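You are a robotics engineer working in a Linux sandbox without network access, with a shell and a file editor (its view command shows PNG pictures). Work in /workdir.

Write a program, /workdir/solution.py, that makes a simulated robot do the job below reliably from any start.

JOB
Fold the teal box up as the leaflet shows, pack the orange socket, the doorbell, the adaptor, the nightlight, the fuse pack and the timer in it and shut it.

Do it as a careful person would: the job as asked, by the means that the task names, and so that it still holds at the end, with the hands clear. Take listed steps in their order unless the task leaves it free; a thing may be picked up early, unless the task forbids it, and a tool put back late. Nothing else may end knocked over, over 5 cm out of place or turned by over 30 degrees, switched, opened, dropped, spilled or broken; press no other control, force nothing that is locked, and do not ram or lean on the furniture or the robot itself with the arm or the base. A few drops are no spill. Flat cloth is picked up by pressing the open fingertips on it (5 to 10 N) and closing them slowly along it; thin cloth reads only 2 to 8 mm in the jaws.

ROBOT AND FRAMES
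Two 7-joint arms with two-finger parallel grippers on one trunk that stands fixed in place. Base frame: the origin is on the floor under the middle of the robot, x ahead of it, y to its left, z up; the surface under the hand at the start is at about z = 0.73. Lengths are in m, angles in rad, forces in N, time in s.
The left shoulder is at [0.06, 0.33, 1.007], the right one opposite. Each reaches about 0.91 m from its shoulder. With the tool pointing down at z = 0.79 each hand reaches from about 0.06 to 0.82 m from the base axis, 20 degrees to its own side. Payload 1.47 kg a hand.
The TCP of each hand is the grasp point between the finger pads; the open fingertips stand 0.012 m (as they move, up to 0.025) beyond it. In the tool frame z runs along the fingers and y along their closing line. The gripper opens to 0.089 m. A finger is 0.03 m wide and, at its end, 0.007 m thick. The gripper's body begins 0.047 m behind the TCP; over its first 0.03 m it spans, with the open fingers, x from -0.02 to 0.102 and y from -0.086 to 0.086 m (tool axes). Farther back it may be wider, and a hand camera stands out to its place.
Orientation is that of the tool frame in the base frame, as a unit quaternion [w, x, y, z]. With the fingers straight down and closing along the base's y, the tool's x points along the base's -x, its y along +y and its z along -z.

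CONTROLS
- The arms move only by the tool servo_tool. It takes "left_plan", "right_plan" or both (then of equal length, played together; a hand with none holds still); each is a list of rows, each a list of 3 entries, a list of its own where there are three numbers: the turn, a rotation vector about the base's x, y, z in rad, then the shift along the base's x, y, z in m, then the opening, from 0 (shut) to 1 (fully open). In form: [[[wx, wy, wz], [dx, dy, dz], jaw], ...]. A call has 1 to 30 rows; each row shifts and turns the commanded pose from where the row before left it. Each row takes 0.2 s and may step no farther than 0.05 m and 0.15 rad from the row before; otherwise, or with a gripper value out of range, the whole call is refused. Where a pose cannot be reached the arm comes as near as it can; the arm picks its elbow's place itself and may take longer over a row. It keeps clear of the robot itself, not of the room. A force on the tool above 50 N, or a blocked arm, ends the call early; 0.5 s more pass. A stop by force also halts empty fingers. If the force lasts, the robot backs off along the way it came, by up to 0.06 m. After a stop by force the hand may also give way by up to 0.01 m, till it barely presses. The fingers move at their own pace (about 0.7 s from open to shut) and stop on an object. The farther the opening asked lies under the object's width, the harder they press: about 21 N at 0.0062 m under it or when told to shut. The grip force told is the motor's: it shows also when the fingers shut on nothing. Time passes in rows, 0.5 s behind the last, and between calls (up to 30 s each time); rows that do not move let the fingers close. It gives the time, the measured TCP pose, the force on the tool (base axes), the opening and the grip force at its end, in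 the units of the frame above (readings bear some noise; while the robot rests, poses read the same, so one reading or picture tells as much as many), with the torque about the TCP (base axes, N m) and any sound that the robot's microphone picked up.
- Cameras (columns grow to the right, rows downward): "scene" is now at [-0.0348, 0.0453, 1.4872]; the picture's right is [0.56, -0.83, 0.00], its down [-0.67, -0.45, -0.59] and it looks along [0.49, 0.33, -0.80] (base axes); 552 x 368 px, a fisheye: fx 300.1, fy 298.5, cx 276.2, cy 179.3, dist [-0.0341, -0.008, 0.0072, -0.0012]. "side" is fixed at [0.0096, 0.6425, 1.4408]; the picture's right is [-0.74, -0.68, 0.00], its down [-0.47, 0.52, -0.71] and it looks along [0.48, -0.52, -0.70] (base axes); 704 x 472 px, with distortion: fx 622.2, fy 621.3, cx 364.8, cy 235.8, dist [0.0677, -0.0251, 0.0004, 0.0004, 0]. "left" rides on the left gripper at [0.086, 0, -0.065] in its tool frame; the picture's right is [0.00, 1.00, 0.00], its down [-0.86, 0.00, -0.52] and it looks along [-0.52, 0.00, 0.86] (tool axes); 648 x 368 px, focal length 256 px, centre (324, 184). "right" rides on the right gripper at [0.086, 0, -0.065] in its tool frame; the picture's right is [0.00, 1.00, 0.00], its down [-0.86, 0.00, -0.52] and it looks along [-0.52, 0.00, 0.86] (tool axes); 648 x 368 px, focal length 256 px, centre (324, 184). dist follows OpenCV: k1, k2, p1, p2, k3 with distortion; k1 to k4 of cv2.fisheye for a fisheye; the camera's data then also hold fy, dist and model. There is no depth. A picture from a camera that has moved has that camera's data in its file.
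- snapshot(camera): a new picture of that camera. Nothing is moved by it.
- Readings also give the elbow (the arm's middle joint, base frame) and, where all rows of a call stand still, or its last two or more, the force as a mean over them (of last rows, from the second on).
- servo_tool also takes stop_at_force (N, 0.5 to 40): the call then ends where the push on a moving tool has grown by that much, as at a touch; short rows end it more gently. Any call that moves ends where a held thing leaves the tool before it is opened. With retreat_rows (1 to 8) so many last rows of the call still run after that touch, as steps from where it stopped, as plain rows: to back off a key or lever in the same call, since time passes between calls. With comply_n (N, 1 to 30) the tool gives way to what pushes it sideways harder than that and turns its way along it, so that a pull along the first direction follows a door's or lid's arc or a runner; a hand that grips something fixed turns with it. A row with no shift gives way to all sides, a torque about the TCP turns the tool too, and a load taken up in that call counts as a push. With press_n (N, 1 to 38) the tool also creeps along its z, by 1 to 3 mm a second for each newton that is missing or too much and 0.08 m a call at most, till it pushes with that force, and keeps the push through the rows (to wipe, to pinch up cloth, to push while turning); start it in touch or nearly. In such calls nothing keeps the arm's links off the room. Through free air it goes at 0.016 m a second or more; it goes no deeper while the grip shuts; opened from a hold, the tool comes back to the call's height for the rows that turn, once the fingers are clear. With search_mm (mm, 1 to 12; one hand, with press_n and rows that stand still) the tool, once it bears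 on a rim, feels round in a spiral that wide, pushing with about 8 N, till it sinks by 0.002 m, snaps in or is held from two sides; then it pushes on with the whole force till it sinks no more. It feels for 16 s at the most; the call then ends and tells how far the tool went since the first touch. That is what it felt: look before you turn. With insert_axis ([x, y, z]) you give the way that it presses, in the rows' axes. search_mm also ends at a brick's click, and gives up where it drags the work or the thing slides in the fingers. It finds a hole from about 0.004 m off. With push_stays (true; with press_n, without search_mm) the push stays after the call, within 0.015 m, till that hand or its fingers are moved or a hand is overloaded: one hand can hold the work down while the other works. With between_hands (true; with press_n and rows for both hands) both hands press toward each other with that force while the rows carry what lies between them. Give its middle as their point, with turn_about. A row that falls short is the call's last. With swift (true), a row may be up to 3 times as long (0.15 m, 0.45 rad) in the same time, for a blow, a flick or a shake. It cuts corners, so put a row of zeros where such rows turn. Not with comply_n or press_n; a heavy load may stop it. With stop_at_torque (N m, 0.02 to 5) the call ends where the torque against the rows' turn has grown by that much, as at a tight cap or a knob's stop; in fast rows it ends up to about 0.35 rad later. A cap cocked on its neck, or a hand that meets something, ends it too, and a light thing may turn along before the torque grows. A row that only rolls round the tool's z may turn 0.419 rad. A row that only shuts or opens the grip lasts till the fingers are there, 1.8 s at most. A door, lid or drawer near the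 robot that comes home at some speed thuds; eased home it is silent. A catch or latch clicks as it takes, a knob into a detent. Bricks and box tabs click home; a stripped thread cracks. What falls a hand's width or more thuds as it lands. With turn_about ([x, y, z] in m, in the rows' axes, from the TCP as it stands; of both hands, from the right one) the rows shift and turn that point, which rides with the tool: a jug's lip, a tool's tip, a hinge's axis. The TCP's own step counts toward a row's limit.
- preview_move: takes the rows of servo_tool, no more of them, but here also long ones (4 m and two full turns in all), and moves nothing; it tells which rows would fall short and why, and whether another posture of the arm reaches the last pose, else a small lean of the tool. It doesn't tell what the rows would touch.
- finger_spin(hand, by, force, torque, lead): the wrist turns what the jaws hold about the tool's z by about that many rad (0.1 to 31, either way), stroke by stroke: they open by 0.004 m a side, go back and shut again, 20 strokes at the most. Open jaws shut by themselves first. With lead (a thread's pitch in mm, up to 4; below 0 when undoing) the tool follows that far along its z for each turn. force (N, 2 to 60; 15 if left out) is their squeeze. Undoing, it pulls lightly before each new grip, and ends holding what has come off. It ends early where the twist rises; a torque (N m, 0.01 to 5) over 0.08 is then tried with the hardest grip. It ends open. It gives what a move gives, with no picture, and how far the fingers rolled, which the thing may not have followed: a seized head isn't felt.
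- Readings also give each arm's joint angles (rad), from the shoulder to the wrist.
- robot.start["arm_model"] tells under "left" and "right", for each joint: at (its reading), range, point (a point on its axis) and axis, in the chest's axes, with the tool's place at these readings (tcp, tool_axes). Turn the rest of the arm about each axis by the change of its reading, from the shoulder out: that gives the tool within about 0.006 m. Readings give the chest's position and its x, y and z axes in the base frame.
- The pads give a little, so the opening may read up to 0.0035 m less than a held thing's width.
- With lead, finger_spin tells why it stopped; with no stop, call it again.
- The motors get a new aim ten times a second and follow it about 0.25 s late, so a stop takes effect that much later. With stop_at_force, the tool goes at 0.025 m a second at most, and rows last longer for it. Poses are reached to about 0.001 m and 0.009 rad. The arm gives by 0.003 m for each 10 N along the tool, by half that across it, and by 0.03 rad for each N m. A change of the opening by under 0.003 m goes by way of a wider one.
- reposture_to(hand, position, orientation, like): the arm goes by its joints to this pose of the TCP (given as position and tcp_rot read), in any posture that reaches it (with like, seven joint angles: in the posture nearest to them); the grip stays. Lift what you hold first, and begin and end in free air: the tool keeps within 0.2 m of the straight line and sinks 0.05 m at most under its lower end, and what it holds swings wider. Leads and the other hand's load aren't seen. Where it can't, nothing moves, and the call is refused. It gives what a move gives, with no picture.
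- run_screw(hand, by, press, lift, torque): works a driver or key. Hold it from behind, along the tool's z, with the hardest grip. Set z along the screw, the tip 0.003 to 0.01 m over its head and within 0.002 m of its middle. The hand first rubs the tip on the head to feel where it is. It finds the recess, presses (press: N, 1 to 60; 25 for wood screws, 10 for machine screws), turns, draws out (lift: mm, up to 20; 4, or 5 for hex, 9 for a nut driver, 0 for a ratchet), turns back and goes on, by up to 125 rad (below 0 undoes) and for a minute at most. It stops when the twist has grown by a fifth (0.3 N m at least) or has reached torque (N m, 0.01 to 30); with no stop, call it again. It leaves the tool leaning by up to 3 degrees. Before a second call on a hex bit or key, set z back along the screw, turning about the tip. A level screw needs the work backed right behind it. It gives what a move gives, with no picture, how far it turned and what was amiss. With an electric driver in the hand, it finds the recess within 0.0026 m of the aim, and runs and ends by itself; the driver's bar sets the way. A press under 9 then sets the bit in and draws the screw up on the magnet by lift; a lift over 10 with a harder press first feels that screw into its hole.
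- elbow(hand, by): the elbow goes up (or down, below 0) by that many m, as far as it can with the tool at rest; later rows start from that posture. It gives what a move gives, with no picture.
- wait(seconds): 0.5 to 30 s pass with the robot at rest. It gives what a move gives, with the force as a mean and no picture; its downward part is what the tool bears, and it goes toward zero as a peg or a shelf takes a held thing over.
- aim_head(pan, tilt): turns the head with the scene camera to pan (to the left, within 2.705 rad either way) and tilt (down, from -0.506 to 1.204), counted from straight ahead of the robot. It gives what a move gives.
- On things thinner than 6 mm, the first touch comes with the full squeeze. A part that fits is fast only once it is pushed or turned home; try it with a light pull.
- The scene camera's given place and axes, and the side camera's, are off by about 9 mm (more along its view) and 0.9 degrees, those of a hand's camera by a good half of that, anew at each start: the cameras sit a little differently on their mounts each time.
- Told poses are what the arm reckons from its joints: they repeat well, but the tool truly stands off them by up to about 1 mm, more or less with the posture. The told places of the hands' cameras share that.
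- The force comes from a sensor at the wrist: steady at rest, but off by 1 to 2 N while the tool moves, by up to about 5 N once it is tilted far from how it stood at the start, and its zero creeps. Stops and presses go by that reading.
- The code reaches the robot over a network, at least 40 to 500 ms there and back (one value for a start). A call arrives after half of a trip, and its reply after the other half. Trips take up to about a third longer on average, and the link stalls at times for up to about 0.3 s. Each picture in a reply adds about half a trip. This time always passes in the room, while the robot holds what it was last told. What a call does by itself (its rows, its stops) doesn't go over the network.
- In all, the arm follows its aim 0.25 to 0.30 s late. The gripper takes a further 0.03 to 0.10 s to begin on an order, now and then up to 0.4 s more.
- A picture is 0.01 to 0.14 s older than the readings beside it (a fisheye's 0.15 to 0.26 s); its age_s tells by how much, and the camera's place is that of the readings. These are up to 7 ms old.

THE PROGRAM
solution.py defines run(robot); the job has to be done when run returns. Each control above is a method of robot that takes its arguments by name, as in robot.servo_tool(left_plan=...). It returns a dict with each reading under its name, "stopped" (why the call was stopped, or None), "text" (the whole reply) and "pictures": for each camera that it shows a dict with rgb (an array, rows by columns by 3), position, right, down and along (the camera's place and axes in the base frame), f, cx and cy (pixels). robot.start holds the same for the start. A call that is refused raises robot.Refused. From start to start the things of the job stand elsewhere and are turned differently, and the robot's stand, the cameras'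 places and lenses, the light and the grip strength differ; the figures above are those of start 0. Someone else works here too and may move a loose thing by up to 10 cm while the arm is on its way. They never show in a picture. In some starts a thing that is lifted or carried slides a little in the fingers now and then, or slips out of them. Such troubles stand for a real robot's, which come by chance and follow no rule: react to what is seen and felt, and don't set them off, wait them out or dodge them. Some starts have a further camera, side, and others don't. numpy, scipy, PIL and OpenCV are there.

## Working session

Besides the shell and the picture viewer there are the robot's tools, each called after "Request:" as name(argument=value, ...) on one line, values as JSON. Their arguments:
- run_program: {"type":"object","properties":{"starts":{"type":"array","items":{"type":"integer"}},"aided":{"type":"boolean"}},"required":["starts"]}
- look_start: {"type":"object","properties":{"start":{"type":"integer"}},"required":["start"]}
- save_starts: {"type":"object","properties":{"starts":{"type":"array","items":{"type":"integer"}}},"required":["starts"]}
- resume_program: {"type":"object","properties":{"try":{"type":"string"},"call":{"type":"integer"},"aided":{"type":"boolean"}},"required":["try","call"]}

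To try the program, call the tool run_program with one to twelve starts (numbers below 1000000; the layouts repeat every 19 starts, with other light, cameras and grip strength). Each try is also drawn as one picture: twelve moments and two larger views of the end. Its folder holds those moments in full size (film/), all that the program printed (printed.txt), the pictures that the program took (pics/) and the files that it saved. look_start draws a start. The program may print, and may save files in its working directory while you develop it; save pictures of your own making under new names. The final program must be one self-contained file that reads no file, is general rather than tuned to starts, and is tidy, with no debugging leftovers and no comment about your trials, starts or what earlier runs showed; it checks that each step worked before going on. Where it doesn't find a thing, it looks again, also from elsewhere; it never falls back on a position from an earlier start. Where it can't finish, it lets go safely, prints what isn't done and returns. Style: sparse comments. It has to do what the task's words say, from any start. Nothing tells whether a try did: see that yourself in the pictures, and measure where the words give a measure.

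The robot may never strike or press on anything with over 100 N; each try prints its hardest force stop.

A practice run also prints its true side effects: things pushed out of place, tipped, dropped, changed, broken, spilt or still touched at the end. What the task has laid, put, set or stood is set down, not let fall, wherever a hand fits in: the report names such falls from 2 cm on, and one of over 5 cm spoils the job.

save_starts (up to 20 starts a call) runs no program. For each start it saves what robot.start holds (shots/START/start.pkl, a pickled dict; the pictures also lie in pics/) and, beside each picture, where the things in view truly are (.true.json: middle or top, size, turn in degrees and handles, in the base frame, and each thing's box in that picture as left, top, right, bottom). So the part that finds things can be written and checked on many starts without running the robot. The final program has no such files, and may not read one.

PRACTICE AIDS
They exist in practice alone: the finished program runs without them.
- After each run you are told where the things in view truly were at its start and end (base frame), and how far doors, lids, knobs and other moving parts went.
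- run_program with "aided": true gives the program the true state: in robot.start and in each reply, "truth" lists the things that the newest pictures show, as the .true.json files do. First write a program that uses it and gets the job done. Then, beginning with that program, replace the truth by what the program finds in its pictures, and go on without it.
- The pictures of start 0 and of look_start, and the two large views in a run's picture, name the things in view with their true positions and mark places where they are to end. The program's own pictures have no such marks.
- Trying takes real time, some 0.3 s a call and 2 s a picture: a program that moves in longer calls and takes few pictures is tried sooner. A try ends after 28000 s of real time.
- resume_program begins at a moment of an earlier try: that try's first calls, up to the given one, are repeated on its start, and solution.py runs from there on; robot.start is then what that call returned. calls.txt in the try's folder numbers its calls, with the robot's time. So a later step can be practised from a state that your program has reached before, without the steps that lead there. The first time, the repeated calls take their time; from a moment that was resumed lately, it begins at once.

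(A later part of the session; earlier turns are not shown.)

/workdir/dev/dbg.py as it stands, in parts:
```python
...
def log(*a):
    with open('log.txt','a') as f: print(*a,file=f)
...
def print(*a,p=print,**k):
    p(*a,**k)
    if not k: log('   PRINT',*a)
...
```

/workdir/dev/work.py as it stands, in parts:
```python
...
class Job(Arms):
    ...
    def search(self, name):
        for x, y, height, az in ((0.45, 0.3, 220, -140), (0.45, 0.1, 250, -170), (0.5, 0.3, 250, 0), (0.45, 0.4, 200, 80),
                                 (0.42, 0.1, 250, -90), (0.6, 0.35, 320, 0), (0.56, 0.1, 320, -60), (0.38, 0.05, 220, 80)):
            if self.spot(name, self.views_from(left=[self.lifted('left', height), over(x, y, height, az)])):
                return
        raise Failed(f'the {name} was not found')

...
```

```bash
cd /workdir && ls runs/064_start128/v02[0-6]* | tr '\n' ' '; python3 dev/v.py 064_start128:226,227 064_start124:462,464 064_start122:367,417 c=2 w=648; sed -n '/== 16 /,$p' runs/064_start121/log.txt | sed 's/ J\[[^]]*\]//g' | cut -c1-200 | head -22; sed -n '/== 16 /,$p' runs/064_start125/log.txt | cut -c1-260 | sed -n 2,5p
```

```text
runs/064_start128/v0226.pkl runs/064_start128/v0227.pkl runs/064_start128/v0254.pkl runs/064_start128/v0255.pkl == 16 tuck the flap in call 471 t 1056
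[475 1071] tuck_flap:1778 |l [ 47.2 122.9 210.9] e[-0.7  1.   1.3] F[ 0.6 -0.3 -0.6] g0.0 |r [  0.3 -57.9 116.4] e[ 0.3 -0.9  0.1] F[ 0.  -1.2 -1.1] g88.8
[477 1076] tuck_flap:1781 |r [  0.4 -53.   65.2] e[ 0.4 -0.2  0.6] F[-0.5 -2.1  0.8] g81.6
[478 1083] tuck_flap:1782 |l [  8.2  72.6 100.3] e[ 0.9  1.2 -0.3] F[ 1.2  3.6 -0.7] g0.0
[479 1085] tuck_flap:1784 |l [ 7.9 76.6 83.2] e[ 0.6  1.7 -0. ] F[ 0.5  3.7 -0.5] g0.0 |r [  0.1 -51.4  62.9] e[ 0.1 -1.2  1.1] F[ 1.2 -5.7 -0.2] g79.2
[480 1089] tuck_flap:1786 |l [  8.1 106.6 139.5] e[ 0.8  0.3 -0.2] F[ 0.6 -0.1 -0.9] g0.0
[481 1091] tuck_flap:1787 |l [  0.3  47.7 122.5] e[ 0.3 -0.3  0.2] F[ 0.8 -0.2 -0.5] g0.0
[483 1094] tuck_flap:1788 |l [ 0.1 48.3 86.5] e[0. 0. 0.] F[ 1.2 -0.1  1.9] g0.0 || touch
   PRINT Trouble while trying to tuck the flap in: the flap does not go in
[484 1096] let_go:1006 |r [ -0.1 -50.2  61.4] e[-0.1 -0.  -0.4] F[ 0.4 -1.1 -1.5] g86.0
[485 1098] let_go:1007 |r [ -0.3 -73.1  99.7] e[-0.3  0.3 -0.7] F[ 0.3 -1.4 -1.5] g86.0
[486 1100] let_go:1008 |r [ -0.2 -73.2 179.7] e[-0.2  0.2 -0.3] F[ 0.2 -1.2 -1.3] g86.0
[487 1101] let_go:1006 |l [-0.7 48.3 87.4] e[-0.8 -0.   0.9] F[-0.4  0.1  1.7] g8.0
[488 1103] let_go:1007 |l [ -0.3  47.7 131.2] e[-0.2 -0.6 -0.3] F[ 0.8  0.  -0.6] g8.0
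[489 1105] let_go:1008 |l [ -0.4  48.  180.1] e[-0.3 -0.3  0.1] F[ 0.9 -0.1 -0.6] g8.0
[493 1117] look_across:1706 |l [169.8  -0.3 191.9] e[-0.2 -0.3 -0.1] F[ 0.7  0.  -0.6] g88.8 |r [-169.3    0.1  191.4] e[ 0.7  0.1 -0.6] F[ 0.  -1.1 -1.5] g88.8
   fit 495 [376.3   2.1] 89.3 sup((438), 468) 3s  err [ 1.1 -0.3] -0.7 l=89/89 rbe=96/89
== END 495 1117.4
[490 1054] tuck_flap:1778 |l [ 49.  123.  210.8] e[1.  1.1 1.2] F[2.2 0.9 1.9] g0.0 J[ 59 -46   0 171 -35  25 -93] |r [  0.5 -57.2 116.8] e[ 0.5 -0.2  0.5] F[ 0.2 -0.4  0.1] g88.7 J[ 29  42   3  79  19  95 118]
[492 1059] tuck_flap:1781 |r [ -0.9 -53.2  64.9] e[-0.9 -0.4  0.3] F[ 0.3 -0.5  0.7] g81.3 J[ 30  43   3  86  18  84 116]
[493 1066] tuck_flap:1782 |l [  7.5  73.6 100.3] e[ 0.2  2.1 -0.3] F[2.1 5.6 1.5] g0.0 J[122 -17 -80 154 -82  12 -63]
[494 1068] tuck_flap:1784 |l [ 7.7 76.6 83.1] e[ 0.4  1.7 -0.1] F[2.3 5.  1.5] g0.0 J[135 -13 -94 153 -91   9 -53] |r [ -0.6 -51.7  63.2] e[-0.6 -1.5  1.4] F[-1.  -2.9  2.9] g78.9 J[ 32  37   2  94  17  76 116]
```

View /workdir/tmp/a.png

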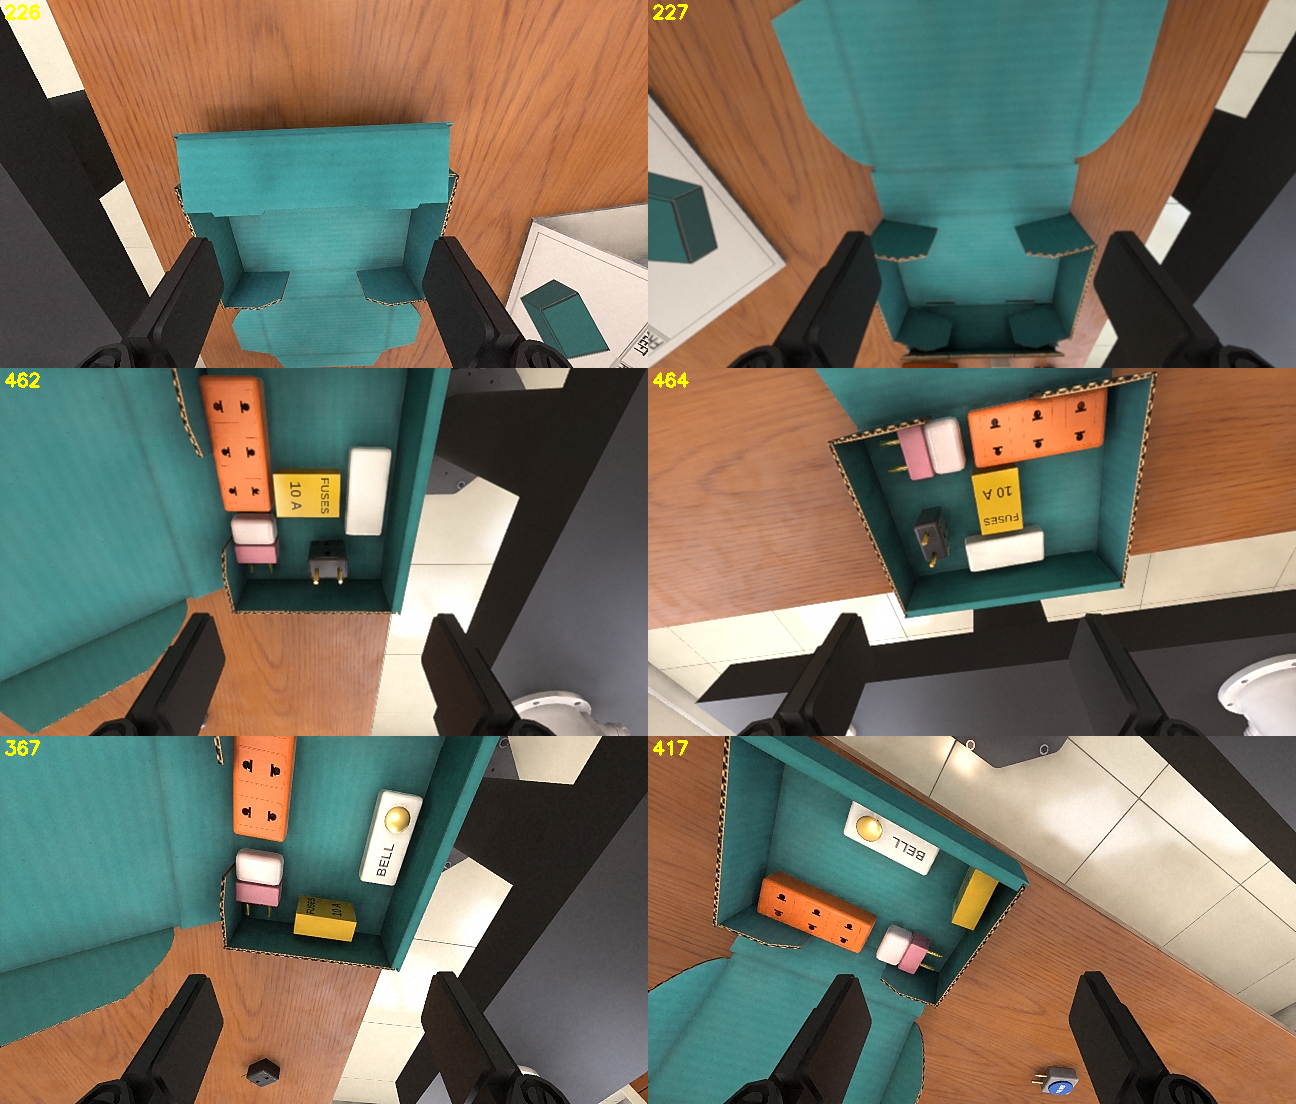

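```bash
cd /workdir && cat > tmp/t52.py <<'EOF'
import glob,re,numpy as np
np.set_printoptions(precision=1,suppress=True,linewidth=200)
rows=[]
for d in sorted(glob.glob('runs/06[0-4]*')+glob.glob('runs/05[6-9]*')):
    try: L=open(d+'/log.txt').read().split('== 9 ')[1].split('== 10')[0].split('\n')
    except Exception: continue
    R=[l for l in L if 'roll_front' in l]
    def part(l,h):
        m=re.search(r'\|'+h+r' \[(.*?)\] e\[(.*?)\] F\[(.*?)\] g([\d.]+)',l); return [np.array(x.split(),float) for x in m.groups()]
    try:
        g=part(R[2],'r'); up=part(R[3],'r'); dn=part(R[5],'r'); l5=part(R[4],'l'); l7=part(R[6],'l') if len(R)>6 else None; l12=part(R[11],'l') if len(R)>11 else None
    except Exception as e: print(d,'?'); continue
    bad=any('PRINT' in l or 'NOT DONE' in l for l in L)
    rows.append((d[5:],dn[2]-g[2],dn[1]-g[1],dn[3]-g[3],up[2]-g[2],l7[2] if l7 else 0,l12[2] if l12 else 0,bad))
A=np.array([np.concatenate([r[1],r[2],r[3]*10]) for r in rows if not r[-1]]); print(len(A)); print('mean',A.mean(0)); print('sd',A.std(0)); print('min',A.min(0)); print('max',A.max(0))
for r in sorted(rows,key=lambda r:-r[1][2])[:12]: print(*r)
print([r[0] for r in rows if r[-1]])
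EOF
python3 tmp/t52.py; grep '   fit' runs/064_start128/log.txt | tail -5 | cut -c1-150; grep '   fit' runs/064_start119/log.txt | sed -n 7,9p | cut -c1-150
```

```text
49
mean [-0.2 -2.4  2.2  0.4 -1.   1.5  6.3]
sd [0.8 0.5 1.5 0.8 0.6 1.2 2.4]
min [-1.4 -3.6  0.2 -0.8 -2.2 -0.3  2. ]
max [ 1.1 -1.5  4.3  1.6  0.1  3.5 12. ]
058_start78 [ 8.6 -0.1 21.8] [13.3 -0.3 21.5] [0.6] [-0.3 -0.1 -0.5] [ 0.  -0.6  0.2] [ 0.1 -0.5  0.3] True
058_start76 [-0.2 -2.4  4.3] [ 1.  -0.2  2.3] [0.7] [ 0.1  0.2 -0.3] [0.2 1.9 0.4] [ 0.4 -2.6  3.1] False
062_start96 [ 1.1 -2.7  4.3] [ 1.3 -1.1  2. ] [1.] [-0.2 -0.1  0.4] [ 0.6  3.  -0.1] [ 0.3 -1.9  2.6] False
064_start126 [ 0.1 -2.2  4.1] [ 1.2 -1.5  2.4] [0.8] [ 0.4  0.  -0.4] [-0.2  3.4  0.6] [ 0.7 -1.8  3.1] False
064_start128 [ 1.3 -2.7  4.1] [ 0.9 -1.   2.3] [0.6] [-0.5 -0.3 -0.5] [0.7 1.3 0.6] [ 0.6 -6.4 10.4] True
063_start117 [ 0.7 -2.2  4. ] [ 1.6 -1.5  2.4] [0.9] [-0.5  0.1 -0.1] [1.  1.5 0.3] [ 0.9 -2.2  2.7] False
064_start118 [ 0.5 -2.6  3.9] [ 1.3 -2.2  2. ] [0.9] [-0.3  0.  -0.2] [0.6 3.2 0.2] [ 0.1 -1.6  2.9] False
064_start125 [ 0.4 -2.6  3.9] [ 1.2 -1.9  2.3] [0.9] [-0.2  0.  -0.4] [0.4 2.4 1.4] [ 0.1 -2.1  3.3] False
056_start60 [ 0.3 -2.7  3.8] [ 1.6 -1.6  2.1] [0.8] [ 0.1  0.1 -0.5] [-0.   2.   0.5] [-0.1 -2.   2.5] False
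058_start83 [ 0.2 -1.8  3.8] [ 1.  -1.6  2.4] [0.7] [ 0.   0.2 -0.2] [-0.7  3.4  0.6] [-0.4 -1.6  3.7] False
058_start85 [-0.3 -2.6  3.8] [ 0.7 -0.7  3. ] [0.8] [-0.1 -0.1 -0.1] [0.7 3.7 1. ] [ 0.4 -1.6  3.2] False
063_start112 [ 0.6 -2.9  3.8] [ 1.1 -1.2  2.3] [0.7] [ 0.  -0.2 -0.4] [0.3 2.9 0. ] [-0.3 -1.9  2.9] False
['058_start78', '059_start78', '064_start119', '064_start128']
   fit 198 [427.3   3.8] 0.8 sup((241), 307) 2s  err [0.3 3.8] -0.2 lbe=91/96 rbe=93/98
   fit 227 [426.1  25.4] 3.7 sup((321), 428) 2s  err [ 0.1 -0.6] -0.3 fw=37/50 wt=60/55 iw=50/46 rfe=75/80
   fit 255 [421.7  24.8] 2.8 sup((322), 421) 2s  err [-0.3 -0.2] -0.2 fw=32/28 wt=60/51 iw=50/43
   fit 285 [417.9  22.7] 1.8 sup((314), 413) 2s  err [-0.1 -0.3] -0.2 fw=29/25 wt=60/50 iw=50/42
   fit 316 [414.3  22.4] 1.0 sup((310), 409) 2s  err [0.3 0.4] -0.0 fw=29/25 wt=60/49 iw=50/42
   fit 238 [455.7  -1.2] 0.4 sup((261), 309) 2s  err [-0.3  0.8] 0.4 rbe=92/93
   fit 256 [451.5 -15.1] 1.0 sup((446), 475) 2s  err [ 0.5 -0.1] -0.0 fw=1/0
   fit 285 [453.9 -17.4] 0.7 sup((380), 391) 2s  err [-0.1 -0.4] -0.3 fw=90/89
```

```bash
cd /workdir && wc -l dev/*.py && cat dev/final && cat dev/mk
```

```text
    14 dev/cam.py
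   268 dev/core.py
   176 dev/dbg.py
    14 dev/e1.py
    11 dev/e2.py
     4 dev/ed.py
   422 dev/fold.py
    21 dev/ghost.py
   362 dev/items.py
    92 dev/lib0.py
   188 dev/lid.py
   139 dev/lid_old.py
    41 dev/main.py
   196 dev/s1.py
   299 dev/see.py
    23 dev/show.py
    39 dev/table.py
   151 dev/things.py
    20 dev/v.py
   247 dev/work.py
  2727 total
#!/bin/sh
cd /workdir && cat dev/core.py dev/see.py dev/things.py dev/table.py dev/work.py dev/items.py dev/fold.py dev/main.py > solution.py && python3 -m py_compile solution.py && wc solution.py
#!/usr/bin/env python3
"""mk [from=RUN:STEP] [until=N] [trust=0|1] [peek=0|1] [tries=N]"""
import sys,glob,base64,zlib,pickle,os
os.chdir('/workdir')
o=dict(a.split('=') for a in sys.argv[1:]); state=[]
for rk in o['from'].split(',') if 'from' in o else ():
    r,k=rk.split(':'); d=glob.glob(f'runs/{r}*')[0] if not os.path.isdir('runs/'+r) else 'runs/'+r
    raw=open(f'{d}/state{k}.pkl','rb').read(); state.append(base64.b64encode(zlib.compress(raw)).decode()); print(d,'call',pickle.loads(raw)['calls'])
src=f"TRAYDROPS={o.get('traydrops',0)}\nBOXDROPS={o.get('boxdrops',0)}\nTEST_TUMBLE={o.get('tumble',0)}\nDROPS={o.get('drops',0)}\n"+''.join(open(f'dev/{n}.py').read() for n in 'core see things table work items fold main dbg'.split())
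src+=f"STATE={state!r}\nUNTIL={o.get('until',99)}\nTRUST={o.get('trust',0)}\nPEEK={o.get('peek',0)}\nTRIES={o.get('tries',2)}\n"
open('solution.py','w').write(src); compile(src,'solution.py','exec')
```

```bash
cd /workdir && cat dev/work.py
```

```text
def over(x, y, height, az):
    return Pose(np.array([x, y, TABLE + height / 1000]), aim(az), 0.)


class Job(Arms):
    """The arms, and what is known of the cameras, the table, the box and the things."""

    def __init__(self, robot):
        super().__init__(robot)
        self.mounts, self.card, self.table = Mounts(), None, None
        self.things, self.places, self.fallen, self.packed = dict(THINGS), {}, set(), []

    @property
    def box(self):
        return self.card.box

    def view(self, hand):
        return View(hand, self.call('snapshot', camera=hand)['pictures'][hand], self.mounts.values)

    def travel(self, **ways):
        """Bends the ways round the leaflet."""
        def drawn_in(pose):
            while clearance(pose, self.table.leaflet) < 3:
                pose = pose._replace(p=pose.p - (0.004, 0, 0))
            return pose
        hand_full = any(hand in self.held for hand in ways)
        if self.table:
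            ways = {hand: [drawn_in(pose) for pose in way[:-1]] + way[-1:]
                    for hand, way in self.spread(ways, 22 if hand_full else 36).items()}
        super().travel(**ways)

    def views_from(self, **ways):
        self.travel(**ways)
        return [self.view(hand) for hand in ways]

    def survey(self):
        """Finds the blank, calibrates the cameras on it, and finds the table's bounds and the things."""
        views = self.views_from(left=over(0.40, 0.22, 270, -170), right=over(0.40, -0.17, 270, 179))
        views += self.views_from(left=over(0.50, 0.22, 290, 0), right=over(0.50, -0.17, 290, 0))
        for attempt in range(3):
            card = Card(Frame.on_table(0.45, -0.1, 0)).searched(views, 170, 180).searched(views, 24, 6)
            x, y = np.clip(card.box.origin[:2] - (0.03, 0), (0.36, -0.22), (0.48, 0.05))
            views += self.views_from(left=over(x, y + 0.12, 170 + 30 * attempt, 80),
                                     right=over(x, y - 0.2, 170 + 30 * attempt, -80))
            mounts = Mounts()
            self.card = card.fitted(views, mounts=mounts, reaches=(14, 8, 4, 2))
            if self.card.share_seen(views, 500) > 0.6:
                break
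        else:
            raise Failed('the flat box was not found')
        views += self.views_from(**{hand: Frame.on_table(x, y, 0).pose((0, 125 * s, 115), aim(-90 * s, 0, 38 * s))
                                    for hand, s in SIDE.items()})
        self.mounts = Mounts(mounts.values)
        self.card = self.card.fitted(views, mounts=self.mounts, reaches=(4, 3, 2))
        self.table = Table(views, self.card)
        for name in THINGS:
            if not self.spot(name, views):
                self.search(name)

    def surveyed(self):
        return len(self.places) == len(THINGS)

    def in_tray(self, point, margin=0):
        u, v, _ = self.box.local(point)
        return self.card.angles['front'] > 45 and abs(u) < 90 + margin and abs(v) < 72 + margin

    def through_wall(self, points):
        u, v, _ = self.box.local(points).T
        return max(abs(u).max() - 90, v.max() - 66) > 2.5

    def way_to(self, pose, height):
        """A way for the left hand, at least that high. It enters and leaves the tray clear of the lid."""
        def gate(like, level):
            return like._replace(p=np.append(self.box.point((185, 20, 0))[:2], level.p[2]))
        inside = self.in_tray(self.at['left'].p)
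        start = self.lifted('left', max(height, 100 * inside))
        if inside == self.in_tray(pose.p):
            return [start, pose]
        return [start, gate(start, start), pose] if inside else [start, gate(pose, start), gate(pose, pose), pose]

    def room_around(self, name, points):
        """How far each point is from the nearest of the other things, seen from above."""
        return np.min([self.things[other].beside(frame, points) for other, frame in self.places.items() if other != name], 0)

    def sighting(self, name, thing, view, allowed):
        """A thing may lie on the card or on others; in the tray it is partly hidden by the walls."""
        merit, frame = thing.find(view, allowed)
        inside = frame and self.in_tray(frame.origin)
        if not (inside or frame and name in self.fallen):
            return merit, frame
        back, found = view.eye.origin - frame.point((0, 0, thing.height)), [(0., None)]
        for level in (CARD * inside, UPPER_LAYER):
            merit, place = thing.near(view, frame.origin + back / back[2] * level / 1000)
            if place and not (inside and self.through_wall(place.point(thing.rim))):
                borne = self.room_around(name, place.origin) < 5
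                found.append((merit + 0.15 * inside - 0.15 * (borne != (level > CARD)), place))
        return likeliest(found)

    def on_table(self, points):
        x, y = points[..., 0], points[..., 1]
        return (x > self.table.edge - 0.03) & ((x < self.table.foot(y)) | (y > self.table.leaflet[0, 1] - 0.05))

    def unclaimed(self, name, view, points):
        """Whether no other thing of the same tint shows at these points."""
        eye, free = view.eye.origin, np.ones(points.shape[:-1], bool)
        for other, frame in self.places.items():
            thing = self.things[other]
            for z in (0, 0.5, 1) if other != name and thing.tint == THINGS[name].tint else ():
                level = frame.origin[2] + z * thing.height / 1000
                met = eye + (points - eye) * (level - eye[2]) / (points[..., 2:] - eye[2])
                free &= thing.beside(frame, met) > 2
        return free

    def spot(self, name, views, close=False):
        """Looks for the thing in these views, if `close` only around its last place, and notes where it is."""
        def allowed(points):
            return self.on_table(points) & (not close or np.linalg.norm(points - last.origin, axis=-1) < 0.15)

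        def alone(points):
            return allowed(points) & self.unclaimed(name, views[0], points)
        last, fallen, thing = self.places.get(name), name in self.fallen, THINGS[name]
        merit, frame = likeliest(self.sighting(name, thing, view, allowed) for view in views)
        if fallen and close and merit < 0.83:
            plain = self.sighting(name, thing.face_down(), views[0], alone)
            if plain[0] > merit and alone(plain[1].point([(0, 0, thing.height)])).all():
                thing, (merit, frame) = thing.face_down(), plain
        if merit > 0.6 and last:
            stayed = np.linalg.norm(frame.origin - last.origin) < 0.008 and abs(cos(frame.yaw - last.yaw)) > cos(8)
            crowded = self.room_around(name, frame.point(thing.rim)).min() < 5
            merit += 0.2 if stayed and self.things[name].flat else 0.06 * crowded
        if merit < 0.83:
            return False
        self.things[name], self.places[name] = thing, frame
        return True

    def spot_toppled(self, name, views):
        """Finds where the thing's tint shows from all sides, and fits the thing there in any pose."""
        thing, corner = THINGS[name], Frame.on_table(*self.places[name].origin[:2] - 0.16, 0).sub((0, 0, -4))
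        grid = corner.point(np.moveaxis(np.mgrid[:81, :81, :27], 0, -1) * 4)
        votes = np.array([view.silhouette(thing.tint, grid) * self.unclaimed(name, view, grid)
                          * (self.card.hits(view.eye.origin, grid.reshape(-1, 3)) > 1).reshape(grid.shape[:-1])
                          for view in views])
        mass = gaussian_filter((votes.min(0) > -0.5) * votes.sum(0) ** 2 * self.on_table(grid), 3)
        seed = np.unravel_index(mass.argmax(), mass.shape)
        cell, axes, share = thing.posed(votes, unit(np.array([view.eye.origin for view in views]) - grid[seed]), seed)
        self.dbg=(share,corner.point(cell*4),axes,mass)
        if share > 0.25:
            self.things[name], self.places[name] = thing.upright_block(corner.point(cell * 4), axes)
        return share > 0.25

    def neighbours(self, name):
        """The thing itself and the loose things close to it, with their distances."""
        apart = {other: np.linalg.norm(frame.origin - self.places[name].origin) for other, frame in self.places.items()}
        return {other: distance for other, distance in apart.items() if distance < 0.085 and other not in self.packed}

    def spot_close(self, name, view):
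        """Looks around the thing's last place; what lies beside it may have moved too."""
        for other in self.neighbours(name):
            if other != name:
                self.spot(other, [view])
        return self.spot(name, [view], close=True)

    def search(self, name):
        for x, y, height, az in ((0.45, 0.3, 220, -140), (0.45, 0.1, 250, -170), (0.5, 0.3, 250, 0), (0.45, 0.4, 200, 80),
                                 (0.42, 0.1, 250, -90), (0.6, 0.35, 320, 0), (0.56, 0.1, 320, -60), (0.38, 0.05, 220, 80)):
            if self.spot(name, self.views_from(left=[self.lifted('left', height), over(x, y, height, az)])):
                return
        raise Failed(f'the {name} was not found')

    def look_again(self, name):
        """Looks down on the thing's last place, if it has fallen from several sides, and then everywhere."""
        fallen, views = name in self.fallen, []
        self.move(left=self.lifted('left', 100), step=15, rest=0)
        for height in (150, 175)[:1 + fallen]:
            last, az = self.places[name].origin[:2], angles_of('left', self.at['left'])[0]
            for turned in (0, 80, 160)[:1 + 2 * fallen]:
                pose = over(*last, height, az - np.copysign(turned, az + 20))._replace(gap=FULL_GAP)
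                if within_reach('left', pose):
                    views += self.views_from(left=pose)
                    if self.spot_close(name, views[-1]):
                        return
            if fallen and len(views) > 1 and self.spot_toppled(name, views):
                if height > 150 or np.linalg.norm(self.places[name].origin[:2] - last) < 0.06:
                    return
        self.search(name)

    def settle(self, card):
        self.places.update({name: self.places[name].carried(self.box, card.box) for name in self.packed})
        self.card = card

    def measure(self, scans, loose=(), states=(), views=None):
        """Fits the box to pictures from both hands, as it last was and in each of the `states`, and keeps the best.
        `scans` gives the angles that some panels may stand at; the `loose` ones may have moved a little."""
        def best(cards):
            return max(cards, key=lambda card: card.merit(views))
        views = views or [self.view(hand) for hand in HANDS]
        guesses, fits = [self.card.bent(state) for state in states] + [self.card], []
        for span, swing in ((0, 0), (24, 6), (120, 60)):
            found = [card.searched(views, span, swing).searched(views, 16, 4) if span else card for card in guesses]
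            box = best(card.fitted(views, reaches=(10, 5)) for card in found).box
            fits.append(best(Card(box, card.angles).refined(views, scans, loose) for card in guesses))
            if fits[-1].share_seen(views) > 0.6:
                break
        card = best(fits)
        if card.angles['back'] and card.share_seen(views) < 0.8:
            card = best([card, card.lid_searched(views).refined(views, scans, loose)])
        if card.share_seen(views) < 0.45:
            raise Failed('the box was lost from sight')
        bent = [name for name in PANELS if card.angles[name] and name not in ('top', 'inner')]
        self.settle(card.fitted(views, bent, self.mounts if card.share_seen(views) > 0.6 else None, (3, 2)))
        return self.card.angles

    def look(self, poses, scans, loose=(), states=()):
        """Takes the hands up and apart to these poses, and measures the box from there, or else from higher up."""
        def measured_from(up):
            ways = {}
            for hand, pose in poses.items():
                above, pose = self.lifted(hand, 130), raised(pose, up)
                ways[hand] = [above, above._replace(p=np.append(pose.p[:2], max(pose.p[2], above.p[2]))), pose]
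            self.travel(**ways)
            return self.measure(scans, loose, states)
        for up in (0, 60):
            with suppress(Failed):
                return measured_from(up)
        return measured_from(120)

    def put_back(self, hand):
        """Lets go of what the hand holds where it was taken."""
        taken = self.held[hand]
        pose, is_card = taken._replace(gap=0.), taken.gap < 15
        if not is_card:
            self.travel(left=self.way_to(raised(pose, 65), 70))
        self.move(**{hand: pose}, stop_at_force=8 if is_card else 5)
        self.jaws(**{hand: taken.gap + 6})

    def let_go(self):
        """Sets down what is held, and takes the hands up."""
        for hand in HANDS[::-1]:
            with suppress(Failed):
                if hand in self.held:
                    self.put_back(hand)
            with suppress(Failed):
                self.jaws(**{hand: min(self.gap(hand) + 8, FULL_GAP)})
                self.move(**{hand: drawn_back(self.at[hand], 45)}, step=10)
                self.move(**{hand: self.lifted(hand, 180)}, step=20)
```

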